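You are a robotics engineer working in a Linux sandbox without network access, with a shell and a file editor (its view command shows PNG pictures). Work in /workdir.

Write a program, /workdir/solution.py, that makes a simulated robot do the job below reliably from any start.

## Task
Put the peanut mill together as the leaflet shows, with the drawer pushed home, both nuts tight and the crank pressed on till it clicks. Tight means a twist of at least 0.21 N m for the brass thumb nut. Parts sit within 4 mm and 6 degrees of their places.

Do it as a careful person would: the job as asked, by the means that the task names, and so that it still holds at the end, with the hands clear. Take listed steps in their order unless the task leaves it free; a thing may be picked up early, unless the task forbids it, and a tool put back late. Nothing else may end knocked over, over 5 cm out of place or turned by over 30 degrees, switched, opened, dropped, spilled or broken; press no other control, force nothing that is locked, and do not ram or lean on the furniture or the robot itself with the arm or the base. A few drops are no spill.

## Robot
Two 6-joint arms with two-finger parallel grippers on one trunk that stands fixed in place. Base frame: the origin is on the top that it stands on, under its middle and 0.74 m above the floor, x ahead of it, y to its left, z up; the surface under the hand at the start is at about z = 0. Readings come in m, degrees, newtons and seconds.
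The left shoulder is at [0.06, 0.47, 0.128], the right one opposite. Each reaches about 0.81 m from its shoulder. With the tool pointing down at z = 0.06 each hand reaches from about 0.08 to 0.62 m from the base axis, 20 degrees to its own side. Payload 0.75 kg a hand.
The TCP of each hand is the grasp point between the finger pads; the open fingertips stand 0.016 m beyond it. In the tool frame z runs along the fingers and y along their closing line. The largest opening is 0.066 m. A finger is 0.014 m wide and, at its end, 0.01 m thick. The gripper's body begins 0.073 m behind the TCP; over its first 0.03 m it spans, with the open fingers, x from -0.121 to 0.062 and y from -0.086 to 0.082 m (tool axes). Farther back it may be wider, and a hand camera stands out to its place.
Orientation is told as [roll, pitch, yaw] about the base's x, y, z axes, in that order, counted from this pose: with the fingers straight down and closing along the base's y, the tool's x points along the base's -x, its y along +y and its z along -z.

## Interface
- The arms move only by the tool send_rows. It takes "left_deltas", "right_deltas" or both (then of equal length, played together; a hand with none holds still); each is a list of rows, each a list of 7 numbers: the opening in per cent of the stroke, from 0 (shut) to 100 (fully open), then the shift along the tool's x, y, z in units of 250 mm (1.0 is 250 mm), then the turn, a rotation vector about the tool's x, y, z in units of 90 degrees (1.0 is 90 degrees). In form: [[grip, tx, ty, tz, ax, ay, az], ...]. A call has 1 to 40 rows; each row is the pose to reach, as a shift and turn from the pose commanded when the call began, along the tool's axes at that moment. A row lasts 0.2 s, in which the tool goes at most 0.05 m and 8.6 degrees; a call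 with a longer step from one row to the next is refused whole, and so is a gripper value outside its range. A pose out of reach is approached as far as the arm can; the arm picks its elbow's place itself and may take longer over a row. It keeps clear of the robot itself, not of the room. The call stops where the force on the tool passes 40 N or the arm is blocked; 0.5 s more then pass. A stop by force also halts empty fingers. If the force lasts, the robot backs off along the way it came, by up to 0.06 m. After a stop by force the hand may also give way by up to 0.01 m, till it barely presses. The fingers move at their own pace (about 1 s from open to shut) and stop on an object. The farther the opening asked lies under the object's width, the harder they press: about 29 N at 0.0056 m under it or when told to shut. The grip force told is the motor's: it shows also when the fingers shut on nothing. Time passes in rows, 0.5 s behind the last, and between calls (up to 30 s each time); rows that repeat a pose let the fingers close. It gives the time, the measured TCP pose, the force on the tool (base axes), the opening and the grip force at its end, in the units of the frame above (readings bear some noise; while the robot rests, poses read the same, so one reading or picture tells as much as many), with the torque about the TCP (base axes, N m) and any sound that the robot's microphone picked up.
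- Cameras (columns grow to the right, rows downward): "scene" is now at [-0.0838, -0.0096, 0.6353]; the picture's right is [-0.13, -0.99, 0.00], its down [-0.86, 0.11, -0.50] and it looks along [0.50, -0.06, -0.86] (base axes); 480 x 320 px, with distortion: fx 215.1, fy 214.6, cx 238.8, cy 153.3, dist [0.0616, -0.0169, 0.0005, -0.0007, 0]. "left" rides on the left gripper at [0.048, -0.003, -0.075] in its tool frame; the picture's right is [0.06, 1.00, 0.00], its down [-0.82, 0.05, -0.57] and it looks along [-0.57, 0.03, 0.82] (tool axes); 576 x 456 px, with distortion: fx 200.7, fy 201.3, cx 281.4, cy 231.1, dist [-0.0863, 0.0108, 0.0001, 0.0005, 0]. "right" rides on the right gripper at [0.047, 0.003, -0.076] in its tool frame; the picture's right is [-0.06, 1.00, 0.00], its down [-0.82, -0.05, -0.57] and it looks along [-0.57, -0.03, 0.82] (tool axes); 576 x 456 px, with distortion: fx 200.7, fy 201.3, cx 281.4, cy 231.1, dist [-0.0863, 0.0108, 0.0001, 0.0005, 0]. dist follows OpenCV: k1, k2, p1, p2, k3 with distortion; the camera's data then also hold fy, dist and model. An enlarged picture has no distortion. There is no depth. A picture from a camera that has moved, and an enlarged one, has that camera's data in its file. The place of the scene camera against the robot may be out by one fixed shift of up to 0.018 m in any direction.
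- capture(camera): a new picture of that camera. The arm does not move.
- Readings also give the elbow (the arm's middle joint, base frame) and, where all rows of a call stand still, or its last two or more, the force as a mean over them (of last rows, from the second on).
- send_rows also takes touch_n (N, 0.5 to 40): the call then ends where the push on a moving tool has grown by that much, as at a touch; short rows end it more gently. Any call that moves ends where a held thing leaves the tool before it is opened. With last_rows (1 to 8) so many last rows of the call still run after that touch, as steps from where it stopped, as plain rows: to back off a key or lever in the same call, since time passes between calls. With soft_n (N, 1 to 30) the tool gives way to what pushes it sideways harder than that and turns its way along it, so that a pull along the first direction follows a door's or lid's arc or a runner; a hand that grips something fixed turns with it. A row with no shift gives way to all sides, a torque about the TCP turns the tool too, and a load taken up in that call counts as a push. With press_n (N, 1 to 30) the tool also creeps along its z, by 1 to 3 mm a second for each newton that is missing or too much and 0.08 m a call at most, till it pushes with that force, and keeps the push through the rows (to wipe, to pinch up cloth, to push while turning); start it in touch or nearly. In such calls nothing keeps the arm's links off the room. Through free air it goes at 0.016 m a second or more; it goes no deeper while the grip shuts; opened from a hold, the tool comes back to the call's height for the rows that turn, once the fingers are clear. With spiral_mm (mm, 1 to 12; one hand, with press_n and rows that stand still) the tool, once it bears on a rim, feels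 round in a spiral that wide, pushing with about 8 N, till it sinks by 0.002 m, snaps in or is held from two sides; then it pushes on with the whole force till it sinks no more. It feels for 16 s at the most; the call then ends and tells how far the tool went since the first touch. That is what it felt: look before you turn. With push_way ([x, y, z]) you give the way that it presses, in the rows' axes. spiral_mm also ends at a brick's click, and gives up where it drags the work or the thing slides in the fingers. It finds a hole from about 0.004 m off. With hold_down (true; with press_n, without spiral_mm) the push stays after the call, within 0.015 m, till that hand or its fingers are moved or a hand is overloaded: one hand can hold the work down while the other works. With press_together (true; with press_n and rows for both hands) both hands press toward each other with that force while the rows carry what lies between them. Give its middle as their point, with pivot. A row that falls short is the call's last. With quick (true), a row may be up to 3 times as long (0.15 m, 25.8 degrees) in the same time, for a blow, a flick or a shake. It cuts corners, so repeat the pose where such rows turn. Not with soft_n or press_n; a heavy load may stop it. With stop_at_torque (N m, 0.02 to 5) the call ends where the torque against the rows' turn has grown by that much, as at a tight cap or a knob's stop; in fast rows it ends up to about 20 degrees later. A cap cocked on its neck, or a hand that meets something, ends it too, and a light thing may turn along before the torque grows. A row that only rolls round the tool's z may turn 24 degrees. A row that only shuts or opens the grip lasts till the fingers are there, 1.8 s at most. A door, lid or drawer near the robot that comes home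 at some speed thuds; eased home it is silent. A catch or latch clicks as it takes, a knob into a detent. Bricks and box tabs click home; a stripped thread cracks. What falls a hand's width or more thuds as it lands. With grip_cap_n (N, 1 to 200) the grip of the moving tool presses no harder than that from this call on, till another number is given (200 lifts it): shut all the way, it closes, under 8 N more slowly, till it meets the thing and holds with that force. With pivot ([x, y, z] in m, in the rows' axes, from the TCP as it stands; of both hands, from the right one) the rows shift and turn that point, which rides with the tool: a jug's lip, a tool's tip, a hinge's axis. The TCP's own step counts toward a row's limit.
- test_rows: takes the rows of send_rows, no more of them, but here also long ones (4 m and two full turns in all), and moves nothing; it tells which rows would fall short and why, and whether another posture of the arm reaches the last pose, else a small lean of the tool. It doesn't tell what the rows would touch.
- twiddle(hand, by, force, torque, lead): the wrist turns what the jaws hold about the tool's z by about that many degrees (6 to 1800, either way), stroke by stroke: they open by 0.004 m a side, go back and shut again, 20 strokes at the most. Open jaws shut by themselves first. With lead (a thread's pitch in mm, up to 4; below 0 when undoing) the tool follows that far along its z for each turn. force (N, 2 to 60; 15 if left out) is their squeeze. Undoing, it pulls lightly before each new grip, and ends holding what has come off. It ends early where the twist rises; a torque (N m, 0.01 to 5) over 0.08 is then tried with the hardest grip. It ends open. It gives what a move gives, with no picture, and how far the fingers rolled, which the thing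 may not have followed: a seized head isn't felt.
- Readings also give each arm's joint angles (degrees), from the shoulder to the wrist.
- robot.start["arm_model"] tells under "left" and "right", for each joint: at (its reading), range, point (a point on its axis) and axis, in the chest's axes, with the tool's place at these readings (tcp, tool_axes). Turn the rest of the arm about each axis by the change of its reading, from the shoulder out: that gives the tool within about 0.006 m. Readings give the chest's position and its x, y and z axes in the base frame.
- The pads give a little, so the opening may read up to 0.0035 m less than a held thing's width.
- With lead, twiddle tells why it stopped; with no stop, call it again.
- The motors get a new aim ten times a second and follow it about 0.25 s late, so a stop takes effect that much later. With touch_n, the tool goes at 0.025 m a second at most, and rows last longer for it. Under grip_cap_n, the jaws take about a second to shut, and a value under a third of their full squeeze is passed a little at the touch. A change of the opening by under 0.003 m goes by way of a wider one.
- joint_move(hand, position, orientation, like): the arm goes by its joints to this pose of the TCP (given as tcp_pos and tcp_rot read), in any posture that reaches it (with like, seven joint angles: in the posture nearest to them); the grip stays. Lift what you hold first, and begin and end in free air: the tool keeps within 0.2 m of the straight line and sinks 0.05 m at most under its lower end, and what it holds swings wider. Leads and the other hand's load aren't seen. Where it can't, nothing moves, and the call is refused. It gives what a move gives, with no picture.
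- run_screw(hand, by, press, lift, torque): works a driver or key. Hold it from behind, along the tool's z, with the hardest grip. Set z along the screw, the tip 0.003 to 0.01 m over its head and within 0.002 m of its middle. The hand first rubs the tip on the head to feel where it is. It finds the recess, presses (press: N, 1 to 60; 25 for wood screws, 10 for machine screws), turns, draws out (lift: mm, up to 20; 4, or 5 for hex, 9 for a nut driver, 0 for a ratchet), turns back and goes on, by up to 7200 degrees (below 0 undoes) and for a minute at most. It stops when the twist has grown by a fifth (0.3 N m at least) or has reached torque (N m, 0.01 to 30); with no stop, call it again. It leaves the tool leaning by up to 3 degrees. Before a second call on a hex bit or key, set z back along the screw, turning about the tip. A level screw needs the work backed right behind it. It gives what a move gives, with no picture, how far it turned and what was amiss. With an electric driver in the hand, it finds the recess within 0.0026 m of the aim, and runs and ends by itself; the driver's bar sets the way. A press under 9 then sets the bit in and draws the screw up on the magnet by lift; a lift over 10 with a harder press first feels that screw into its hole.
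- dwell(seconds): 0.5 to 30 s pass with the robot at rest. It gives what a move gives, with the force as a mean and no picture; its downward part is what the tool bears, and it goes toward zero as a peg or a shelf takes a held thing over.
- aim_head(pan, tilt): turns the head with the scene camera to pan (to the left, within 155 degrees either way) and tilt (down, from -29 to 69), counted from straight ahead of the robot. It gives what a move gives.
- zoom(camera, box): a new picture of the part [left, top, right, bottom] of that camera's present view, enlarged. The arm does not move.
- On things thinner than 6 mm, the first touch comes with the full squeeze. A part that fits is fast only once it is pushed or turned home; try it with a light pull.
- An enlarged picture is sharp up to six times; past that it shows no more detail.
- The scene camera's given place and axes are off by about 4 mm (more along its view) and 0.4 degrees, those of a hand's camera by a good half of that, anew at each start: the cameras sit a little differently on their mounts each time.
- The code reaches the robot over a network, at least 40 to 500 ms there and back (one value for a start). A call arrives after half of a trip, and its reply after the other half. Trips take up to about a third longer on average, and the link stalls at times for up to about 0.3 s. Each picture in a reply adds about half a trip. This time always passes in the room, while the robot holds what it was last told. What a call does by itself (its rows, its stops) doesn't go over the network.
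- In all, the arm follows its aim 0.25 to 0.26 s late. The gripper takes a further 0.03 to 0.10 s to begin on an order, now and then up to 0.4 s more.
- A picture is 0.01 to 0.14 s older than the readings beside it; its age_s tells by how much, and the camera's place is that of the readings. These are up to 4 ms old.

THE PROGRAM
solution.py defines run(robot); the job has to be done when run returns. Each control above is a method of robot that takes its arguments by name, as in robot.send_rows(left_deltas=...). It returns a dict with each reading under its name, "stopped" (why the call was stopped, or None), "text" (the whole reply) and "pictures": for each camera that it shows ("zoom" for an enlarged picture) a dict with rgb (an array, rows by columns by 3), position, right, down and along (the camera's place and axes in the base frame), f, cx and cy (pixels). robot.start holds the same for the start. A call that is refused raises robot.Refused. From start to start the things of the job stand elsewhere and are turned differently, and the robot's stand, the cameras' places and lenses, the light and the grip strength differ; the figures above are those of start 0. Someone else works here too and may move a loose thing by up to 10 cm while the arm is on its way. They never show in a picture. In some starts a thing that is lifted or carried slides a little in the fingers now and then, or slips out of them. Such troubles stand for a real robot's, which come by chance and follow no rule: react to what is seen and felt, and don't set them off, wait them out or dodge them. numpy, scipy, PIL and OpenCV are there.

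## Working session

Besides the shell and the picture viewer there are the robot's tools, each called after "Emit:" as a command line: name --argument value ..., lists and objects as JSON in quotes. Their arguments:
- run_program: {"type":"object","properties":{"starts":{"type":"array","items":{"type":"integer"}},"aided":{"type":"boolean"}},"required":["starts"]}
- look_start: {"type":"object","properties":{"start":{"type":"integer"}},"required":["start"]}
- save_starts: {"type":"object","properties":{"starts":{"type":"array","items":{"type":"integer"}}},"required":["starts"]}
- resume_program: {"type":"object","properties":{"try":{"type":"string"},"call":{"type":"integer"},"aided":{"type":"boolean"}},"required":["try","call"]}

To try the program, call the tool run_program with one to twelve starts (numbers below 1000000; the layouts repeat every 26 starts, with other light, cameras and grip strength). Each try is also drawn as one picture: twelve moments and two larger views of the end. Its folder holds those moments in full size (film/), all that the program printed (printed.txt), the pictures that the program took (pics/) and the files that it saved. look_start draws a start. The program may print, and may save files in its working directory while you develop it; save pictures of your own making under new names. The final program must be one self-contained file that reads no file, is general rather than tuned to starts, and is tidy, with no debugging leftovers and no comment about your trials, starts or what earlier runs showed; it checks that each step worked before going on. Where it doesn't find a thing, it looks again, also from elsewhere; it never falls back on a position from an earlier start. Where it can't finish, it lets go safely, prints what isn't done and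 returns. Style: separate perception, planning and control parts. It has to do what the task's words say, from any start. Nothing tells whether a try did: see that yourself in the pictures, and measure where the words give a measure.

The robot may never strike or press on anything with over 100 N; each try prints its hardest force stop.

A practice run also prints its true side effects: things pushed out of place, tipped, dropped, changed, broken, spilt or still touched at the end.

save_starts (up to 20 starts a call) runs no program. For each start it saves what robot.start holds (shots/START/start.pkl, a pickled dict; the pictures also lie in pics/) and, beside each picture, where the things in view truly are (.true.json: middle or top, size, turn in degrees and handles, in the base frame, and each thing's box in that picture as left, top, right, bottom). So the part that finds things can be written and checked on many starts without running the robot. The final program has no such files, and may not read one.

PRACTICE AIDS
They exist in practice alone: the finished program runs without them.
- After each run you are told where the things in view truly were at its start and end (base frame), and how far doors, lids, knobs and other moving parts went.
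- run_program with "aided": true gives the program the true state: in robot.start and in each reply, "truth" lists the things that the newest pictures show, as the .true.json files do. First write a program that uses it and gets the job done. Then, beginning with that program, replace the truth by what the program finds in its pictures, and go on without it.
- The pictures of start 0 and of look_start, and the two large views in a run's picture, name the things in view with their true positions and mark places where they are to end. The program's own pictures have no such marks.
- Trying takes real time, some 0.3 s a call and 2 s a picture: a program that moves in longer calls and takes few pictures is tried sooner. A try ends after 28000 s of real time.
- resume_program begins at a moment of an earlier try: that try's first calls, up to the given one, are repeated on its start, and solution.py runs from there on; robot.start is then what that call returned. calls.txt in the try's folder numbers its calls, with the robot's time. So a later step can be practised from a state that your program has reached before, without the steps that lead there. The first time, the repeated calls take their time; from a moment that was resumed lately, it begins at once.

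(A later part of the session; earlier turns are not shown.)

```bash
cd /workdir && ./lg 022 105 400 190 | grep -v "body OK"
```

```text
[105 307s] === checkpoint 105 fit_nut ['near nut'] offsets [0.5 0.4 -0.3 -2.1 -0.6 -4.5] [0.2 0.5 -0.4 -1 -0.2 -1.8]
[105 307s] --- pick ['left', 'near nut']
[106 313s] move l 289.1 to [103 250 91] err [4.8 -0.5 -1.9] [0.6 -0.9 -0] F [1 1 1] gap 47.5
[107 314s] move l 16.8 to [103 250 73] err [-0.1 0.2 1.4] [0 -0.2 0.2] F [0 -1 2] gap 47.5
[108 314s] see left near nut OK 0.64/83 0.63/83 moved [-1.1 -0.8 0.1] [0 0 -0.1] in mill [-100.3 215.9 3.6] [-0.1 0 -12.9]
[109 317s] move l 19.3 to [102 250 55] err [0.1 0.6 0.9] [-0.4 -0.2 0] F [-1 -1 2] gap 47.5
[110 317s] see left near nut OK 0.59/82 0.70/83 moved [0.5 0 -0.3] [0 0 0] in mill [-99.8 215.7 3.4] [-0.1 0 -12.9]
[111 321s] move l 28.3 to [102 250 28] err [0.5 -0.1 -0.2] [0 -0.2 0.2] F [-1 -2 2] gap 47.5
[112 322s] grip l 0 gap 27.0 force 31.1
[113 324s] move l 30.0 to [103 250 57] err [0.4 -0.5 -0.9] [0.2 0.2 0.3] F [0 0 -5] gap 27.0 [-99.6 215.2 32.5] [0.2 0.2 -12.6]
[114 327s] move l 201.6 to [230 142 169] err [-3.2 1.5 0.7] [0.1 0.3 -0.7] F [-2 4 -3] gap 27.0 [-2.9 84.3 146.7] [0.1 0.3 -46]
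[115 329s] move l 19.0 to [230 142 151] err [0.8 -2.5 1.2] [0 0.1 0.3] F [-1 -1 1] gap 27.0 [0.2 79.4 129.2] [0 0.1 -45]
[116 329s] see left hopper OK 0.87/116 moved [-0.4 -0.1 -0.1] [0 0.2 0.2] in mill [0.5 -0.4 96.6] [0.2 0 0.2]
[116 329s] see left near nut OK 0.83/55 moved [0.1 0.3 -0.1] [0 0.1 -0] in mill [0.3 78.5 128.8] [-0.2 0.1 -45]
[117 332s] move l 14.3 to [230 142 139] err [-0.2 0.2 -1] [-0.1 0 0.1] F [-1 0 2] gap 27.0 [-0.2 82.2 114] [-0.1 0 -45.3]
[118 332s] see left hopper OK 0.85/87 moved [0 -0.1 -0] [0 0 0] in mill [0.5 -0.4 96.6] [0.2 0 0.3]
[118 332s] see left near nut OK 0.78/55 moved [0 0 0] [0 0.1 -0] in mill [0.3 82 114.1] [-0.2 -0.1 -45.1]
[119 335s] move l T 8.6 to [230 142 129] err [-0.3 0 2] [-0.1 -0.1 0.1] F [0 0 11] gap 27.0 [-0.3 82 107.5] [-0.1 -0.1 -45.3]
[120 335s] see left hopper OK 0.82/83 moved [0 0 -0] [0 0 0] in mill [0.5 -0.4 96.6] [0.2 0 0.3]
[120 335s] see left near nut OK 0.77/55 moved [0 0 -0] [0.1 0.1 0] in mill [0.1 81.8 107.5] [-0.1 -0.1 -45.2]
[120 335s] === checkpoint 120 screw ['left', 'near nut'] offsets [0.6 0.4 -0.3 -2.1 -0.7 -4.3] [0.3 0.5 -0.4 -1 -0.2 -1.8]
[121 338s] roll l [90] twist 0.11 pinch [-0.1 81.5 121.9] [-0.2 -0.4 -134.7] F [-2 2 -2] gap 27.0 30.4 3.0s
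[122 342s] roll l [-90, 90] twist 0.09 pinch [0.8 82.6 122.3] [0.1 0 -135] F [-1 3 -1] gap 27.2 14.1 4.2s
[123 346s] roll l [-90, 90] twist 0.04 pinch [0.3 82.2 122.3] [0.1 0 -134.9] F [0 2 -3] gap 27.1 15.0 4.0s
[124 351s] roll l [-90, 90] twist 0.10 pinch [0.4 82.2 122.4] [0.1 0.1 -135.2] F [0 0 -0] gap 27.1 14.1 4.2s
[125 355s] roll l [-90, 90] twist 0.09 pinch [-0.6 81.5 122.5] [-0.3 -0.1 -135.2] F [0 0 -1] gap 26.8 13.7 4.1s
[126 359s] roll l [-90, 90] twist 0.10 pinch [-0.7 81.4 122.3] [-0.3 -0.1 -134.9] F [-1 2 -0] gap 26.5 11.7 4.2s
[127 363s] roll l [-90, 90] twist 0.09 pinch [-0.4 81.6 122] [0 0 -135.4] F [-1 1 0] gap 26.5 12.2 4.1s
[128 367s] roll l [-90, 90] twist 0.07 pinch [-0.9 81.4 121.5] [-0.3 -0.1 -135] F [0 -2 2] gap 26.5 12.1 4.2s
[129 371s] roll l [-90, 90] twist 0.07 pinch [-0.9 81.4 121.3] [-0.2 -0.1 -134.8] F [-1 2 0] gap 26.5 12.3 4.0s
[130 376s] roll l [-90, 90] twist 0.13 pinch [-0.6 81.8 121.1] [0 0 -135.1] F [0 1 4] gap 26.5 11.9 4.5s
[131 380s] roll l [-90, 90] twist 0.13 pinch [-1.4 81 121] [-0.2 -0.2 -135] F [0 -2 1] gap 26.5 11.8 4.2s
[132 384s] roll l [-90, 90] twist 0.11 pinch [-1 81.3 120.6] [-0.3 -0.1 -134.9] F [-1 0 0] gap 26.5 11.9 4.2s
[133 388s] roll l [-90, 90] twist 0.11 pinch [-0.6 81.6 120.5] [-0.2 -0.2 -135] F [-2 0 0] gap 26.5 12.2 4.1s
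[134 393s] roll l [-90, 90] twist 0.11 pinch [-0.8 81.4 120.1] [-0.2 -0.3 -135.2] F [0 0 2] gap 26.5 11.7 4.6s
[135 397s] roll l [-90, 90] twist 0.09 pinch [0.4 82.3 118.9] [0 -0.1 -134.8] F [-1 0 1] gap 26.5 11.5 4.6s
[136 402s] roll l [-90, 90] twist 0.10 pinch [0.3 82.2 118.7] [0 -0.1 -135.6] F [1 -2 -0] gap 26.5 12.2 4.1s
[137 406s] roll l [-91, 90] twist 0.11 pinch [0.4 82.2 118.2] [0 -0.1 -134.9] F [1 -1 0] gap 26.5 12.2 4.2s
[138 410s] roll l [-90, 90] twist 0.11 pinch [0.3 82.1 118] [0.1 0 -134.7] F [0 -2 1] gap 26.5 12.1 4.2s
[139 414s] roll l [-90, 90] twist 0.09 pinch [-0.1 81.8 117.7] [0 -0.1 -135] F [-1 3 -0] gap 26.5 11.7 4.2s
[140 418s] roll l [-90, 90] twist 0.15 pinch [0.2 82.6 117.4] [0.1 0.1 -134.9] F [-1 1 0] gap 26.7 11.3 3.9s
[141 422s] roll l [-90, 90] twist 0.08 pinch [-0.2 81.7 117.3] [-0.3 -0.1 -135.3] F [-1 -1 1] gap 26.7 10.9 4.4s
[142 427s] roll l [-90, 90] twist 0.08 pinch [-0.1 81.9 117] [-0.2 0 -135.3] F [-1 1 4] gap 26.7 11.5 4.2s
[143 431s] roll l [-90, 90] twist 0.12 pinch [0 82.1 116.5] [-0.1 0 -134.7] F [0 -2 2] gap 26.7 11.4 4.1s
[144 435s] roll l [-90, 90] twist 0.10 pinch [0 82.2 116] [0 -0.1 -135.2] F [0 0 3] gap 26.7 11.7 4.2s
[145 440s] roll l [-90, 90] twist 0.24 pinch [0.5 82.6 115.5] [-0.1 0 -134.3] F [-1 1 2] gap 26.7 14.7 4.7s
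[146 444s] roll l [-89, 90] twist 0.19 pinch [0.1 82.3 115.6] [-0.2 0 -135.4] F [-1 2 -0] gap 26.3 29.5 3.9s
[147 447s] roll l [-90, 1] twist 0.20 pinch [-0.1 82.4 115.4] [0 0 -46.1] F [-2 1 0] gap 26.4 30.7 3.2s
[149 455s] roll l [-86, 90] twist 0.13 pinch [0.1 82.2 115.5] [0.1 0.1 -134.8] F [0 0 1] gap 26.9 14.2 4.1s
[150 460s] roll l [-90, 90] twist 0.10 pinch [0.1 82.1 115.3] [-0.1 0.1 -135.2] F [0 -1 2] gap 26.5 15.0 4.7s
[151 464s] roll l [-90, 90] twist 0.11 pinch [1.1 83.3 114.8] [0.2 0.3 -134.9] F [-2 2 0] gap 26.6 12.4 4.3s
[152 468s] roll l [-90, 90] twist 0.09 pinch [0.7 83 115] [0.2 0.3 -134.7] F [-1 2 0] gap 27.1 14.4 4.1s
[153 473s] roll l [-90, 90] twist 0.12 pinch [-0.3 81.7 114.9] [0 0 -135.1] F [-1 0 -0] gap 26.8 15.0 4.5s
[154 477s] roll l [-90, 90] twist 0.17 pinch [0.3 82.7 114.5] [0 0.2 -135.2] F [-1 1 0] gap 26.8 13.3 4.3s
[155 481s] roll l [-90, 90] twist 0.11 pinch [0.2 82.1 114.7] [-0.1 0 -135] F [0 0 -1] gap 26.8 14.4 4.1s
[156 485s] roll l [-90, 90] twist 0.11 pinch [0.3 82.2 114.7] [0.1 0.1 -134.9] F [1 -2 3] gap 26.8 14.3 4.2s
[157 489s] roll l [-90, 90] twist 0.12 pinch [0.6 82.9 114.9] [0.1 0.3 -135.1] F [0 -1 1] gap 26.8 14.7 4.1s
[158 494s] roll l [-90, 90] twist 0.15 pinch [0.1 82.5 115] [-0.2 0.2 -134.8] F [-1 -1 1] gap 26.8 15.1 4.2s
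[159 498s] roll l [-90, 90] twist 0.14 pinch [0.2 82.7 114.8] [0.2 0.1 -135] F [0 1 1] gap 27.1 14.8 4.1s
[160 502s] roll l [-90, 90] twist 0.13 pinch [-0.1 82.2 114.7] [-0.1 0.1 -135] F [-1 2 2] gap 27.1 14.8 4.2s
[161 506s] roll l [-90, 90] twist 0.10 pinch [-0.4 81.9 114.8] [-0.1 0.1 -135] F [2 0 0] gap 27.1 14.2 4.2s
[162 510s] roll l [-90, 90] twist 0.16 pinch [0.4 82.7 114.6] [0 0.3 -135] F [0 0 -0] gap 27.1 14.5 4.1s
[163 515s] roll l [-90, 90] twist 0.11 pinch [-0.1 82.3 114.7] [0.1 0.1 -135.7] F [0 1 -1] gap 27.0 16.0 4.5s
[164 519s] roll l [-91, 90] twist 0.11 pinch [-0.1 82.1 114.9] [-0.1 0.1 -134.6] F [-1 1 1] gap 27.3 14.5 4.6s
[165 523s] roll l [-90, 90] twist 0.19 pinch [0 82.3 115.1] [0 0.2 -134.8] F [-2 2 0] gap 27.3 14.9 4.1s
[166 527s] roll l [-90, 90] twist 0.16 pinch [-0.5 81.8 115.2] [0 0 -135] F [0 -1 0] gap 26.5 30.1 4.0s
[167 531s] roll l [-90, 1] twist 0.04 pinch [-0.1 82.3 115] [0.1 -0.1 -46.5] F [0 1 1] gap 26.4 30.3 3.9s
[168 532s] send_rows {'stop_at_torque': 0.26} stopped in row 4 (left hand): the torque grew by the amount asked; the commanded pose is now the measured one 
[169 534s] roll l [36] twist 0.08 pinch [-3.4 80 114.8] [-0.8 0.2 -88.6] F [2 -1 -1] gap 35.4 0.0 1.7s
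[169 534s] --- release ['left', 'near nut', 'body']
[170 535s] grip l 44 gap 43.4 force 0.0
[171 538s] move l 45.0 to [226 139 169] err [-2 0.2 0.5] [-0.3 0.1 0.6] F [0 0 -2] gap 43.4
[171 538s] --- check_seated ['left', 'near nut']
[172 538s] see left near nut OK 0.66/83 0.73/82 moved [0.2 0.2 -0.2] [-0.1 0.1 -0] in mill [0.2 82.2 100.1] [0 0.2 0]
[172 538s] truth {'name': 'brass thumb nut', 'centre': [0.095, 0.313, 0.013], 'yaw': -85.0, 'tilt': 0, 'foot_top_z': [0.004, 0.022]}
[172 538s] truth {'name': 'brass thumb nut', 'centre': [0.227, 0.142, 0.11], 'yaw': -143.0, 'tilt': 0, 'foot_top_z': [0.101, 0.119]}
[172 538s] === checkpoint 172 fit_nut ['far nut'] offsets [0.7 0.4 -0.3 -2.1 -0.6 -4.4] [0.3 0.5 -0.4 -1 -0.2 -1.8]
[172 538s] === checkpoint 172 hand_over ['far nut', 'left', 'right'] offsets [0.7 0.4 -0.3 -2.1 -0.6 -4.4] [0.3 0.5 -0.4 -1 -0.2 -1.8]
[173 538s] --- pick ['left', 'far nut']
[174 553s] move l 222.3 to [97 314 118] err [-0.6 -0.3 0.6] [-0.5 -0.2 -0.1] F [2 -2 1] gap 48.3
[175 554s] move l 45.6 to [97 314 73] err [0.5 -1.3 -1.4] [0.1 0 -0.2] F [0 -1 2] gap 48.3
[176 554s] see left far nut OK 0.66/82 0.68/82 moved [0.8 -0.4 -0.1] [-0.1 0 0] in mill [-90.5 279.1 3.2] [-0.1 0 -12.9]
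[177 558s] move l 16.8 to [97 314 55] err [-1.5 -1.7 0.3] [-0.2 0.1 0.2] F [0 0 2] gap 48.3
[178 558s] see left far nut OK 0.59/82 0.71/82 moved [-0.4 -0.5 -0.2] [0 0 -0] in mill [-91 278.6 3.1] [0 0 -12.9]
[179 561s] move l 27.7 to [97 313 27] err [-0.4 -0.1 -0.3] [0 -0.2 -0.4] F [0 0 2] gap 48.3
[180 562s] grip l 0 gap 26.9 force 30.8
[181 564s] move l 30.0 to [96 313 56] err [0.2 -1 0] [0.2 0.1 0.1] F [1 1 -4] gap 26.9 [-91.1 277.8 33.1] [0.1 0 -12.8]
[181 564s] --- put_down ['left', 'far nut']
[182 574s] move l 366.3 to [120 0 247] err [5.6 2.1 -1.2] [0.7 0.2 -0.1] F [-1 8 -5] gap 26.9 [-132.6 -30.4 222.7] [0.7 0.2 -27.4]
[183 579s] move l 208.9 to [120 0 37] err [2.2 0.5 0.6] [0.1 -0.2 0.5] F [0 0 2] gap 26.9 [-135.9 -31.7 14.5] [0 -0.3 -26.8]
[184 579s] see left far nut OK 0.83/55 moved [-0.4 0.3 0.1] [0 -0.3 0] in mill [-135.2 -32.5 14.5] [0 -0.5 -26.8]
[185 582s] move l T 13.0 to [120 0 25] err [-0.3 -0.3 -0.2] [0 0 -0.2] F [0 -1 1] gap 26.9 [-138.7 -32 1.7] [-0.1 0 -27.5]
[186 584s] move l T 3.9 to [120 0 21] err [-0.7 0.4 0.6] [0.1 0.1 -0.2] F [1 0 5] gap 26.9 [-138.9 -31.2 -1.5] [0 0 -27.5]
[187 585s] move l T 3.7 to [120 0 18] err [-0.7 0.3 3.5] [0.1 0.1 -0] F [1 2 9] gap 26.9 [-138.9 -31.3 -1.6] [0 0 -27.3]
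[187 585s] --- release ['left', 'far nut']
[188 586s] grip l 44 gap 43.9 force 0.1
[189 588s] move l 45.0 to [120 0 63] err [0.1 -1.8 -0.6] [0.1 0 0] F [0 0 -4] gap 43.9
[190 599s] move l 481.7 to [300 400 258] err [-7.8 -2.9 -1.6] [-1.7 0.3 -0.7] F [-2 0 -2] gap 43.9
[191 600s] move l 18.4 to [300 400 240] err [1.2 1.1 -0.1] [0.2 -0.2 0.3] F [1 1 2] gap 43.9
[191 600s] --- pick ['right', 'far nut']
[193 611s] move r 434.4 to [119 0 86] err [6.6 -3.1 -10.3] [-1.7 -0.8 -0.7] F [-1 -5 -1] gap 47.4
[194 612s] move r 10.6 to [119 0 68] err [0.6 2.7 2.8] [0.6 0.1 0.4] F [1 7 -0] gap 47.4
[195 612s] see right far nut OK 0.48/83 0.57/84 moved [0.7 -1.2 0] [0 -0.1 -0] in mill [-138.6 -32.5 -1.6] [0.1 -0.1 -27.3]
[196 616s] move r 21.2 to [120 -1 50] err [0.3 -0.3 -0.3] [0.3 -0.1 -0.1] F [0 -1 1] gap 47.4
[197 616s] see right far nut OK 0.59/82 0.58/82 moved [-0.1 -0.2 0.1] [0 -0.1 0] in mill [-138.6 -32.6 -1.5] [0 -0.2 -27.3]
[198 619s] move r 27.0 to [120 -1 23] err [0 0.6 0.1] [0.1 -0.1 -0] F [0 0 3] gap 47.4
[199 620s] grip r 0 gap 26.8 force 31.2
[200 622s] move r 30.0 to [120 -1 52] err [-0.3 0.2 -1.5] [-0.3 0.1 -0.1] F [0 0 -4] gap 26.8 [-138.9 -32.4 26.9] [-0.2 -0.1 -27.4]
[201 630s] move r 200.2 to [266 -18 185] err [-3.2 0.7 1] [0.1 0.3 0.6] F [-3 -6 -3] gap 26.8 [-3.1 -80.5 163.1] [-0.1 0.4 -104.4]
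[202 632s] move r 35.2 to [266 -18 151] err [0.8 0.7 0] [0 -0.2 -0.1] F [-1 -2 1] gap 26.8 [1.1 -81.5 128] [0.2 -0.2 -105.1]
[203 632s] see right hopper OK 0.69/111 moved [0.1 0 -0.1] [0 0 0] in mill [0.5 -0.4 96.6] [0.2 0 0.3]
[203 632s] see right far nut OK 0.87/55 moved [0.2 0.1 0.1] [-0.1 -0.1 0] in mill [0.5 -81.5 128] [0.2 -0.5 -105.1]
[204 636s] move r 13.0 to [266 -18 138] err [-0.1 0.2 0.1] [0 0.2 -0.1] F [-1 0 2] gap 26.8 [-0.1 -81.8 115.1] [-0.2 0.1 -105]
[205 636s] see right hopper OK 0.83/89 moved [0.1 0.1 -0.1] [0 0 0] in mill [0.6 -0.4 96.5] [0.2 0 0.3]
[205 636s] see right far nut OK 0.82/54 moved [0 0 0.1] [0 -0.1 -0] in mill [-0.5 -82.5 115.5] [-0.2 0 -105.1]
[206 640s] move r T 10.0 to [266 -18 128] err [-0.2 0.4 1.3] [0.2 0.2 -0] F [-1 1 5] gap 26.7 [-0.2 -81.5 106.8] [0 0.3 -105]
[207 640s] see right hopper OK 0.85/89 moved [0 0.1 -0.1] [0 0 -0] in mill [0.6 -0.3 96.5] [0.2 0 0.3]
[207 640s] see right far nut OK 0.77/54 moved [0 0 0] [0 0 0] in mill [-0.5 -82.1 107.4] [0 0.2 -105]
[207 640s] === checkpoint 207 screw ['right', 'far nut'] offsets [0.6 0.4 -0.3 -2.1 -0.6 -4.4] [0.3 0.4 -0.5 -1.1 -0.3 -1.7]
[208 645s] roll r [90] twist 0.15 pinch [0.5 -81.3 120.8] [0.2 -0.1 46] F [0 0 -3] gap 26.7 30.5 4.5s
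[209 649s] roll r [-89, 90] twist 0.07 pinch [-0.4 -82.3 121.3] [0.1 0.2 44.8] F [-2 -4 -0] gap 27.0 13.7 4.2s
[210 653s] roll r [-90, 90] twist 0.12 pinch [-0.4 -82.1 122.5] [0 0.2 45.3] F [-2 -3 0] gap 26.9 13.9 4.2s
[211 657s] roll r [-90, 90] twist 0.12 pinch [-0.6 -82.3 122.9] [0 0.2 45] F [1 2 2] gap 26.8 11.1 4.1s
[212 661s] roll r [-90, 90] twist 0.09 pinch [-0.4 -82 122.8] [0 0.1 45] F [1 2 1] gap 26.6 12.2 4.2s
[213 666s] roll r [-90, 90] twist 0.08 pinch [-0.5 -82.1 122.7] [0 0.1 44.9] F [1 2 2] gap 26.6 12.2 4.2s
[214 670s] roll r [-90, 90] twist 0.11 pinch [-0.1 -82.1 121.8] [0 0 44.9] F [0 2 0] gap 26.6 12.0 4.1s
[215 674s] roll r [-90, 90] twist 0.13 pinch [0.1 -81.8 121.7] [0.1 -0.1 45.5] F [-2 -6 0] gap 26.6 11.8 4.2s
[216 678s] roll r [-90, 90] twist 0.12 pinch [0.3 -81.6 121.6] [0 -0.2 44.9] F [0 1 -0] gap 26.6 11.7 4.2s
[217 682s] roll r [-90, 90] twist 0.10 pinch [0.3 -81.4 121.5] [-0.1 -0.4 45] F [-2 -5 -0] gap 26.6 11.6 4.1s
[218 686s] roll r [-90, 90] twist 0.09 pinch [0 -81.6 121.7] [-0.1 -0.3 45.1] F [0 -2 -0] gap 26.7 11.8 4.0s
[219 690s] roll r [-90, 90] twist 0.11 pinch [0.2 -81.4 121.5] [0 -0.2 44.8] F [0 0 -1] gap 26.6 14.4 4.2s
[220 694s] roll r [-90, 90] twist 0.10 pinch [0 -81.7 121.3] [0.1 -0.2 45.4] F [-1 -2 0] gap 26.7 11.5 4.2s
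[221 699s] roll r [-90, 90] twist 0.12 pinch [0.3 -81.3 121.2] [0.1 -0.2 44.7] F [0 -4 0] gap 26.7 14.7 4.1s
[222 703s] roll r [-90, 90] twist 0.26 pinch [0.4 -81.3 120.9] [0 -0.3 45.4] F [0 -1 -1] gap 26.6 11.4 4.0s
[223 706s] roll r [-90, 90] twist 0.10 pinch [-1.2 -83 120.5] [0 0.3 44.6] F [-2 -6 1] gap 26.4 29.7 3.9s
[224 710s] roll r [-90, 1] twist 0.13 pinch [2.6 -84 121.2] [-0.3 -0.2 133.9] F [0 -1 2] gap 26.3 30.7 3.9s
[226 718s] roll r [-86, 90] twist 0.34 pinch [0.2 -81.7 118] [0 -0.1 45.2] F [-3 -7 -1] gap 26.6 12.7 4.1s
[227 722s] roll r [-90, 90] twist 0.11 pinch [-0.8 -82.8 119.3] [-0.1 0.4 44.7] F [-2 -7 6] gap 26.6 30.2 4.0s
[228 725s] roll r [-90, 1] twist 0.17 pinch [2.6 -84 118.8] [-0.1 0.2 134.1] F [-3 -9 4] gap 26.5 29.9 3.4s
[230 732s] roll r [-86, 90] twist 0.12 pinch [-0.6 -82.5 117.8] [-0.2 0 44.9] F [-6 -13 2] gap 26.7 11.4 3.5s
[231 735s] roll r [-90, 90] twist 0.31 pinch [0.2 -81.6 117.5] [0 -0.2 45.6] F [-4 -8 6] gap 26.7 11.3 3.6s
[232 739s] roll r [-89, 90] twist 0.12 pinch [-1.5 -83.3 117.3] [-0.2 0.5 44.4] F [-7 -13 2] gap 26.4 30.5 4.0s
[233 743s] roll r [-91, 1] twist 0.08 pinch [2.1 -83.5 117.5] [-0.1 -0.1 134] F [-5 -11 4] gap 26.4 30.4 3.5s
[235 749s] roll r [-86, 90] twist 0.62 pinch [1.5 -80.7 117.1] [0.1 -0.4 46.3] F [-6 -13 4] gap 27.0 13.8 3.5s
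< truncated lines 145-179 >
...] see scene cover OK 0.87/112 moved [0.2 -0.1 0.2] [0 0.1 -0] in mill [0.6 0.3 213.5] [0.4 0 58.2]
[263 834s] move r 14.5 to [248 60 230] err [1.6 -0.3 4.9] [0.2 -0.1 0.2] F [4 7 3] gap 28.6 [2.2 -0.4 203.9] [0.1 -0.2 58.1]
[264 834s] see right hopper OK 0.77/148 moved [0 -0.1 -0.1] [0 0 -0] in mill [0.6 -0.4 96.4] [0.3 -0.1 0.3]
[264 834s] see right spindle FAIL 0.86/14 moved [0 0 0] [0 0 -0] in mill [0.6 0.8 76.2] [0.2 0.3 -92.2]
[264 834s] see right cover OK 0.92/176 moved [0 0 -0] [0 0 -0] in mill [1.7 -0.4 203.8] [0.1 -0.1 58.1]
[265 834s] see scene hopper OK 0.87/402 moved [0 0 0] [0 0 -0] in mill [0.6 -0.3 96.4] [0.3 -0.1 0.3]
[265 834s] see scene spindle OK 0.94/38 moved [0 0 -0] [0 0 0] in mill [0.6 0.7 76.2] [0.2 0.2 -92.2]
[265 834s] see scene cover OK 0.89/111 moved [0.1 0 0.1] [0 0 -0] in mill [1.7 -0.4 203.9] [0.2 -0.1 58.1]
[266 840s] move r T 12.1 to [248 60 223] err [1 -0.3 -0.3] [0 -0.1 0.2] F [3 7 2] gap 28.6 [1.6 -0.4 191.7] [0 -0.1 58.1]
[267 841s] move r T 3.8 to [248 60 219] err [1 -0.1 0.8] [0.1 -0.1 0.2] F [3 8 2] gap 28.6 [1.6 -0.1 188.8] [0 -0.1 58.1]
[268 841s] see right hopper OK 0.74/138 moved [0 -0.1 -0.1] [0 0 -0] in mill [0.6 -0.4 96.4] [0.3 -0.1 0.3]
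[268 841s] see right spindle FAIL 0.00/0 0.00/0 moved [0 0 -0] [0 0 0] in mill [0.6 0.7 76.2] [0.2 0.2 -92.2]
[268 841s] see right cover OK 0.91/176 moved [0 0 -0] [0 0 -0] in mill [1.3 -0.3 188.7] [0 -0.1 58.1]
[269 841s] see scene hopper OK 0.86/391 moved [0 0 0] [0 0 -0] in mill [0.6 -0.4 96.4] [0.3 -0.1 0.3]
[269 841s] see scene spindle OK 0.93/22 moved [0 0 0] [0 0 0] in mill [0.6 0.7 76.2] [0.2 0.2 -92.2]
[269 841s] see scene cover OK 0.86/104 moved [0 0 0.1] [0 0 -0] in mill [1.3 -0.4 188.8] [0 -0.1 58.1]
[270 845s] move r 5.8 to [248 60 214] err [1.5 -0.6 -1.6] [0.1 -0.2 -0.3] F [2 4 1] gap 28.6 [2.1 -0.7 181.4] [-0.1 -0.2 57.6]
[271 845s] see right hopper OK 0.71/135 moved [0 0 -0] [0 0 0] in mill [0.6 -0.4 96.4] [0.3 -0.1 0.3]
[271 845s] see right spindle FAIL 0.00/0 0.00/0 moved [0 0 0] [0 0 0] in mill [0.6 0.7 76.2] [0.2 0.2 -92.2]
[271 845s] see right cover OK 0.92/176 moved [0 0 -0] [0 0 -0] in mill [1.6 -0.7 181.5] [-0.1 -0.2 57.6]
[272 845s] see scene hopper OK 0.88/382 moved [0 0 0] [0 0 -0] in mill [0.6 -0.4 96.4] [0.4 -0.1 0.3]
[272 845s] see scene spindle FAIL 0.88/15 moved [0 0 0] [0 0 0] in mill [0.6 0.7 76.2] [0.2 0.2 -92.2]
[272 845s] see scene cover OK 0.85/102 moved [0 0 -0] [0 0 0] in mill [1.6 -0.7 181.5] [-0.1 -0.2 57.6]
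[273 851s] move r T 9.6 to [248 60 203] err [-0.8 0.6 -0.3] [0.2 -0.1 0.4] F [1 1 2] gap 28.6 [0 1 171.7] [0.1 -0.2 58.3]
[274 851s] see right hopper OK 0.66/129 0.88/129 moved [-0.3 0 -0.2] [0 0.2 -0.6] in mill [0.3 -0.3 96.3] [0.4 0.1 -0.4]
[274 851s] see right spindle FAIL 0.00/0 0.00/0 moved [0 0 -0] [0 0 0] in mill [0.6 0.7 76.2] [0.2 0.2 -92.2]
[274 851s] see right cover OK 0.91/176 moved [0 0 -0] [0 0 -0] in mill [-0.4 0.9 172] [0.1 -0.1 58.4]
[275 851s] see scene hopper OK 0.88/358 moved [0.1 -0.1 0.1] [-0.1 -0.1 -0.1] in mill [0.4 -0.4 96.3] [0.3 0.1 -0.5]
[275 851s] see scene spindle FAIL 0.00/0 0.00/0 moved [0 0 -0] [0 0 0] in mill [0.6 0.6 76.2] [0.2 0.2 -92.2]
[275 851s] see scene cover OK 0.85/97 moved [0 -0.1 -0.1] [0 0 0] in mill [-0.4 0.8 172] [0.1 -0.1 58.4]
[276 857s] move r T 12.1 to [248 60 191] err [-1.2 0.2 0.9] [0.1 0.2 0.3] F [0 1 2] gap 28.6 [-0.5 0.7 160.9] [0.2 0.1 58.2]
[277 859s] move r T 12.1 to [248 61 180] err [-0.8 0.9 1.6] [0.3 0.1 0.3] F [0 -1 3] gap 28.6 [0 1.4 150.5] [0.3 -0.1 58.2]
[278 861s] move r T 7.1 to [248 61 174] err [-0.4 2 6.8] [0.7 0.1 0.3] F [0 -1 8] gap 28.6 [0.7 2.6 150.3] [0.6 -0.4 58.2]
[279 861s] see right hopper OK 0.91/92 moved [-0.1 0.1 0] [0 0 -0] in mill [0.3 -0.4 96.4] [0.3 0.1 -0.5]
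[279 861s] see right spindle OK 0.41/40 0.84/39 moved [-0.1 0.1 0.1] [-0.5 -0.5 0] in mill [0.5 0.8 76.3] [0 -0.5 -92.2]
[279 861s] see right cover OK 0.89/160 moved [0 0 0] [0 0 0] in mill [0.2 2.7 150.4] [0.7 -0.3 58.2]
[280 861s] see scene hopper OK 0.91/254 moved [0 0 0] [0 0 -0] in mill [0.3 -0.5 96.4] [0.3 0.1 -0.5]
[280 861s] see scene spindle FAIL 0.00/0 0.00/0 moved [0 0 0] [0 0 0] in mill [0.5 0.7 76.3] [0 -0.5 -92.2]
[280 861s] see scene cover OK 0.85/88 moved [0 0 0.1] [0 0 -0] in mill [0.2 2.7 150.5] [0.7 -0.3 58.2]
[281 870s] move r T 3.1 to [247 62 178] err [2.2 -0.5 -1.4] [-0.2 0.2 0.1] F [3 6 -0] gap 28.5 [1.8 0.4 146] [0 0.3 58]
[282 870s] see right hopper OK 0.90/66 moved [0 0 0] [0 0 -0] in mill [0.3 -0.5 96.4] [0.3 0.1 -0.5]
[282 870s] see right spindle OK 0.48/43 0.84/44 moved [0.1 0 -0.2] [0.3 0.3 0] in mill [0.5 0.7 76.2] [0 0 -92.2]
[282 870s] see right cover OK 0.92/154 moved [0 0 0] [0 0 -0] in mill [1.4 0.4 146] [0 0.3 58]
[283 870s] see scene hopper OK 0.92/250 moved [0 0 0] [0 0 -0] in mill [0.3 -0.5 96.4] [0.3 0.1 -0.5]
[283 870s] see scene spindle FAIL 0.00/0 0.00/0 moved [0 0 0] [0 0 0] in mill [0.5 0.7 76.2] [0 0 -92.2]
[283 870s] see scene cover OK 0.81/93 moved [0 0 0] [0 0 -0] in mill [1.4 0.4 146.1] [0 0.3 58]
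[283 870s] --- release ['right', 'cover', 'body']
[284 876s] grip r 46 gap 45.5 force 0.1
[285 878s] move r 45.0 to [241 40 217] err [-0.4 1 -1.3] [-0.1 0.2 0] F [2 6 0] gap 45.5
[285 878s] --- check_seated ['right', 'cover']
[286 878s] see right cover OK 0.93/202 moved [0.5 0.3 -0.1] [0 -0.1 0] in mill [0.5 0.2 144.9] [0 0.3 58]
[286 878s] truth {'name': 'hopper cover', 'centre': [0.246, 0.063, 0.158], 'yaw': -27.0, 'tilt': 0, 'foot_top_z': [0.145, 0.171]}
[286 878s] === checkpoint 286 fit_crank ['crank'] offsets [0.6 0.4 -0.3 -2.1 -0.6 -4.4] [0.2 0.4 -0.4 -1 -0.2 -1.7]
[286 878s] --- pick ['right', 'crank']
[287 885s] move r 368.6 to [64 -257 87] err [6.6 -0.5 5.3] [1.4 -0.3 -0.1] F [2 5 1] gap 49.5
[288 887s] move r 24.2 to [64 -257 69] err [-2.4 -2.2 -0.6] [-0.3 -0.3 0.1] F [1 0 2] gap 49.5
[289 887s] see right crank OK 0.61/175 0.71/174 moved [-0.6 -0.1 1.2] [-0.5 0 -0.1] in mill [-245.3 -255 5.3] [-0.6 0.1 -20.5]
[290 892s] move r 17.9 to [64 -251 53] err [1.1 -1 -0] [-0.1 0.2 0] F [-2 0 2] gap 49.5
[291 892s] see right crank OK 0.76/151 moved [0 0 -0.1] [-0.1 0 0] in mill [-245.4 -255 5.3] [-0.6 0.1 -20.4]
[292 895s] move r 27.3 to [65 -242 27] err [0.7 0.3 0.8] [0.3 -0.2 -0.1] F [2 1 3] gap 49.5
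[293 896s] grip r 0 gap 25.2 force 30.9
[294 898s] move r 30.0 to [66 -242 58] err [-2.9 -0.1 -1.6] [-0.2 0.3 0.8] F [-2 0 -4] gap 25.2 [-248.3 -254.5 33.7] [-0.9 0.4 -19.6]
[295 906s] move r 407.0 to [249 61 253] err [-5.6 8.9 -16.9] [-1.3 0.8 -1.2] F [-5 -10 -6] gap 25.2 [-3.4 10.3 213] [-1.1 1.1 -1.2]
[296 908s] move r 10.6 to [249 61 235] err [-0.5 1.2 0] [-0.3 0 0.1] F [4 12 4] gap 25.2 [0.2 2 212] [-0.3 0 0.1]
[297 908s] see right body FAIL 0.83/14 moved [0 0 -0] [0 0 -0]
[297 908s] see right cover OK 0.81/59 moved [0 0 -0.2] [0 0 0] in mill [0.5 0.2 144.9] [0 0.3 58]
[297 908s] see right spindle FAIL 0.00/0 0.00/0 moved [0 0 -0] [0 0 0] in mill [0.5 0.7 76.2] [0 -0.1 -92.2]
[297 908s] see right crank OK 0.69/97 moved [0.5 0 0.2] [0 0 -0.3] in mill [0.1 1.5 212.5] [-0.3 0 -0.2]
[298 908s] see scene cover OK 0.91/211 moved [0.1 0.1 0.1] [0 0 0] in mill [0.6 0.2 145] [0 0.3 58]
[298 908s] see scene spindle OK 0.85/46 moved [0 0 -0] [-0.1 0 -0] in mill [0.5 0.7 76.2] [-0.1 -0.1 -92.2]
[298 908s] see scene crank OK 0.83/58 moved [0 0.2 0] [0.1 0 -0] in mill [0.1 1.7 212.6] [-0.2 0 -0.2]
[299 914s] move r 13.6 to [249 62 222] err [-0.1 -0.8 0] [0.2 -0.1 -0.2] F [5 11 3] gap 25.2 [0.4 0.2 199] [0.2 -0.2 -0.2]
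[300 914s] see right body FAIL 1.00/9 moved [0 0 -0] [0 0 -0]
[300 914s] see right cover OK 0.87/72 moved [-0.1 -0.1 -0] [0 0 0] in mill [0.6 0.2 145] [0.1 0.2 58]
[300 914s] see right spindle FAIL 0.00/0 0.00/0 moved [0 0 -0] [0 0 -0] in mill [0.5 0.7 76.2] [-0.1 -0.1 -92.2]
[300 914s] see right crank OK 0.72/99 moved [0 0 -0] [0 0.1 -0.1] in mill [-0.1 0 199.2] [0.1 0 -0.2]
[301 914s] see scene cover OK 0.91/198 moved [0 0 0] [0 0 0] in mill [0.6 0.2 145] [0.1 0.2 58]
[301 914s] see scene spindle OK 0.84/25 moved [0 0 -0] [0 0 -0] in mill [0.5 0.7 76.2] [-0.1 -0.1 -92.2]
[301 914s] see scene crank OK 0.87/55 moved [0 0 0] [0 0 -0] in mill [-0.1 0.1 199.3] [0.2 0 -0.3]
[302 920s] move r T 11.3 to [248 62 211] err [0.7 -0.6 1.4] [0 -0.1 0.1] F [5 8 3] gap 25.2 [1.2 0.2 189.4] [0 -0.1 0.1]
[303 920s] see right body FAIL 0.93/15 moved [0 0 -0] [0 0 -0]
[303 920s] see right cover OK 0.88/75 moved [0 0.1 -0.1] [0 0 0] in mill [0.6 0.3 145] [0.1 0.2 58]
[303 920s] see right spindle FAIL 0.00/0 0.00/0 moved [0 0 -0] [0 0 0] in mill [0.5 0.7 76.2] [-0.1 -0.1 -92.2]
[303 920s] see right crank OK 0.77/99 moved [0 0 0] [0 0.1 -0.1] in mill [0.4 -0.2 189.6] [0 0 0.1]
[304 920s] see scene cover OK 0.89/187 moved [0 0 0] [0 0 0] in mill [0.7 0.3 145] [0.1 0.2 58]
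[304 920s] see scene spindle FAIL 0.61/14 0.70/14 moved [0 0 0] [0 0 0] in mill [0.5 0.7 76.2] [-0.1 -0.1 -92.2]
[304 920s] see scene crank OK 0.88/55 moved [0 0 0] [0 0 0] in mill [0.4 -0.2 189.6] [0 0 0.1]
[304 920s] truth {'name': 'mill crank', 'centre': [0.254, 0.028, 0.216], 'yaw': -77.0, 'tilt': 1, 'foot_top_z': [0.188, 0.244]}
[304 920s] === checkpoint 304 before press offsets [0.6 0.4 -0.3 -2.1 -0.6 -4.4] [0.3 0.4 -0.4 -1 -0.3 -1.7]
[305 927s] send_rows {'press_n': 8} heard: snap 
[305 927s] press r 8 {} moved [-0.4 -0.6 -9.4] [1.4 -0.3 0.1] F [2 5 7] 6.6s ('crank', '[0.1 -0.2 180.2] [1.3 -0.6 0.1]')
[305 927s] nt angles: [66.0, 29.6, 0.0, 54.5, 13.2, 78.3, -36.4]
right_elbow: [0.1426, -0.2861, 0.3583]
right joints allow a turn about the tool's z of: [210.0, -130.0]
chest position: [-0.0001, 0.0, 0.128]
chest axes: [[1.0, 0.0, 0.0], [0.0, 1.0, 0.0], [0.0, 0.0, 1.0]]
head pan, tilt: [-1.9, 62.5]
heard: snap
[306 927s] see right cover OK 0.84/81 moved [-0.2 -0.2 -0.3] [-0.1 0 0] in mill [0.6 0.3 145.1] [0.1 0.3 58]
[306 927s] see right spindle FAIL 0.00/0 0.00/0 moved [0 0 -0] [0 0 0] in mill [0.5 0.7 76.2] [-0.1 -0.1 -92.2]
[306 927s] see right crank OK 0.59/95 0.81/100 moved [-0.2 -0.1 -0.1] [-1.5 2.1 -1.2] in mill [-0.7 -0.4 180.6] [0.3 1.7 -1.1]
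[307 927s] see scene cover OK 0.92/163 moved [0 0 0] [0 0 0] in mill [0.6 0.3 145.1] [0.1 0.3 58]
[307 927s] see scene spindle FAIL 0.00/0 0.00/0 moved [0 0 0] [0 0 0] in mill [0.5 0.7 76.2] [-0.1 0 -92.2]
[307 927s] see scene crank OK 0.90/48 moved [0 0.1 -0] [0 0 0.1] in mill [-0.7 -0.3 180.6] [0.3 1.7 -1]
[307 927s] truth {'name': 'mill crank', 'centre': [0.253, 0.028, 0.206], 'yaw': -77.0, 'tilt': 1, 'foot_top_z': [0.178, 0.235]}
[308 934s] press r 14 {} moved [-0.3 0.8 -0.5] [2.1 -0.5 -0.1] F [2 4 15] 7.1s ('crank', '[-0.5 1.3 180.2] [2.2 0.7 -1]')
[308 934s] ht_joint angles: [66.0, 27.7, 0.0, 58.1, 13.7, 74.5, -37.2]
right_elbow: [0.139, -0.2926, 0.3664]
right joints allow a turn about the tool's z of: [210.0, -130.0]
chest position: [-0.0001, 0.0, 0.128]
chest axes: [[1.0, 0.0, 0.0001], [0.0, 1.0, 0.0], [-0.0001, 0.0, 1.0]]
head pan, tilt: [-1.9, 62.5]
[309 934s] see right body FAIL 0.23/21 0.37/40 moved [0 0 0] [0 0 0]
[309 934s] see right cover OK 0.61/79 0.61/79 moved [0 0 -0.2] [0 0 0] in mill [0.6 0.3 145.1] [0.1 0.3 58]
[309 934s] see right spindle FAIL 0.00/0 0.00/0 moved [0 0 0] [0 0 0] in mill [0.5 0.7 76.2] [-0.1 0 -92.2]
[309 934s] see right crank OK 0.35/100 0.73/76 moved [0.4 -1.5 0.7] [-3.3 0 -1.2] in mill [-0.7 -0.4 180.9] [-1 1.4 -2.2]
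[310 934s] see scene cover OK 0.90/159 moved [0 0 -0] [0 0 -0] in mill [0.6 0.3 145.1] [0.1 0.3 58]
[310 934s] see scene spindle FAIL 0.00/0 0.00/0 moved [0 0 0] [0 0 0] in mill [0.5 0.7 76.2] [-0.1 0 -92.2]
[310 934s] see scene crank OK 0.93/32 moved [-0.1 0.2 -0.1] [0 0.1 -0] in mill [-0.8 -0.2 180.8] [-0.9 1.5 -2.3]
[310 934s] truth {'name': 'mill crank', 'centre': [0.251, 0.029, 0.207], 'yaw': -78.0, 'tilt': 1, 'foot_top_z': [0.18, 0.235]}
[311 942s] press r 20 {} moved [-0.4 1.7 -1.3] [1.8 -0.4 -0.1] F [0 2 20] 8.1s ('crank', '[-0.5 2.3 179.5] [0.8 0.7 -2.3]')
[311 942s] t_joint angles: [66.0, 26.5, 0.0, 60.9, 14.3, 71.2, -37.9]
right_elbow: [0.1361, -0.3016, 0.3723]
right joints allow a turn about the tool's z of: [210.0, -130.0]
chest position: [-0.0001, 0.0, 0.128]
chest axes: [[1.0, 0.0, 0.0001], [0.0, 1.0, 0.0], [-0.0001, 0.0, 1.0]]
head pan, tilt: [-1.9, 62.5]
[312 942s] see right body FAIL 0.00/0 0.00/0 moved [0 0 0] [0 0 0]
[312 942s] see right cover FAIL 0.16/50 0.18/50 moved [0 0 0] [0 0 -0] in mill [0.6 0.3 145.1] [0.1 0.3 58]
[312 942s] see right spindle FAIL 0.00/0 0.00/0 moved [0 0 0] [0 0 -0] in mill [0.5 0.7 76.2] [-0.1 0 -92.2]
[312 942s] see right crank OK 0.26/75 0.55/43 moved [-0.4 -0.8 1.3] [-2.4 -0.3 0.1] in mill [-1.6 1.1 180.7] [-1.7 1 -2.2]
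[313 942s] see scene cover OK 0.80/149 moved [0 0 -0] [0 0 -0] in mill [0.6 0.3 145] [0.1 0.3 58]
[313 942s] see scene spindle FAIL 0.00/0 0.00/0 moved [0 0 0] [0 0 0] in mill [0.5 0.6 76.2] [-0.1 0 -92.2]
[313 942s] see scene crank OK 0.96/25 moved [-0.1 0.3 -0.1] [0.1 -0.2 0.1] in mill [-1.6 1.5 180.6] [-1.7 0.8 -2.1]
[313 942s] truth {'name': 'mill crank', 'centre': [0.251, 0.03, 0.208], 'yaw': -78.0, 'tilt': 1, 'foot_top_z': [0.179, 0.236]}
[314 948s] press r 28 {} moved [0.6 -0.3 -10.4] [1 -0.3 -0] F [-1 -2 29] 6.5s ('crank', '[-0.9 1.3 170.2] [-0.7 0.3 -2.1]')
[314 948s] angles: [65.9, 25.5, 0.0, 64.8, 14.8, 67.5, -39.0]
right_elbow: [0.1368, -0.3022, 0.3765]
right joints allow a turn about the tool's z of: [210.0, -130.0]
chest position: [-0.0001, 0.0, 0.128]
chest axes: [[1.0, 0.0, 0.0002], [0.0, 1.0, 0.0001], [-0.0002, -0.0001, 1.0]]
head pan, tilt: [-1.9, 62.5]
[315 948s] see right body FAIL 0.00/0 0.00/0 moved [0 0 -0] [0 0 0]
[315 948s] see right cover FAIL 0.08/10 0.08/10 moved [0 0 -0] [0 0 -0] in mill [0.6 0.3 145] [0.1 0.3 58]
[315 948s] see right spindle FAIL 0.17/14 0.17/14 moved [0 0 -0] [0 0 0] in mill [0.5 0.6 76.2] [-0.1 0 -92.2]
[315 948s] see right crank FAIL 0.19/44 0.17/44 moved [0 0 -0] [0 0 0] in mill [-1.4 1.1 170.4] [-0.8 0.3 -2.1]
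[316 948s] see scene cover OK 0.75/129 moved [0 0 -0] [0 0 0] in mill [0.6 0.3 145] [0.1 0.3 58]
[316 948s] see scene spindle FAIL 0.00/0 0.00/0 moved [0 0 0] [0 0 0] in mill [0.5 0.6 76.2] [-0.1 0 -92.2]
[316 948s] see scene crank OK 0.25/22 0.56/23 moved [0.5 -0.9 0.2] [-0.3 0.2 0.4] in mill [-1.1 0 170.6] [-1.1 0.6 -1.8]
[316 948s] truth {'name': 'mill crank', 'centre': [0.25, 0.028, 0.207], 'yaw': -78.0, 'tilt': 1, 'foot_top_z': [0.18, 0.234]}
[316 948s] --- release ['right', 'crank', 'body']
[317 953s] grip r 42 gap 41.6 force 0.1
[318 956s] move r 45.0 to [256 40 230] err [-0.9 0.1 -49.2] [-5.3 1.2 0.5] F [0 1 -2] gap 41.6
[318 956s] --- check_seated ['right', 'crank']
[319 956s] see right crank OK 0.60/59 0.61/57 moved [0.6 -1.6 0.5] [0.3 0 0.3] in mill [0.1 -1.4 178.3] [0.3 -0.1 0.3]
[320 964s] move r 409.4 to [300 -360 258] err [4.6 -1.2 3.9] [0 -0.3 0.4] F [3 3 1] gap 41.6
[321 966s] move r 22.4 to [300 -360 240] err [0.4 1.2 0.7] [0 -0.4 -0.1] F [4 0 2] gap 41.6
[321 966s] === checkpoint 321 end offsets [0.6 0.4 -0.3 -2.1 -0.6 -4.4] [0.3 0.4 -0.4 -1 -0.3 -1.7]
[321 966s] real time 1147
```

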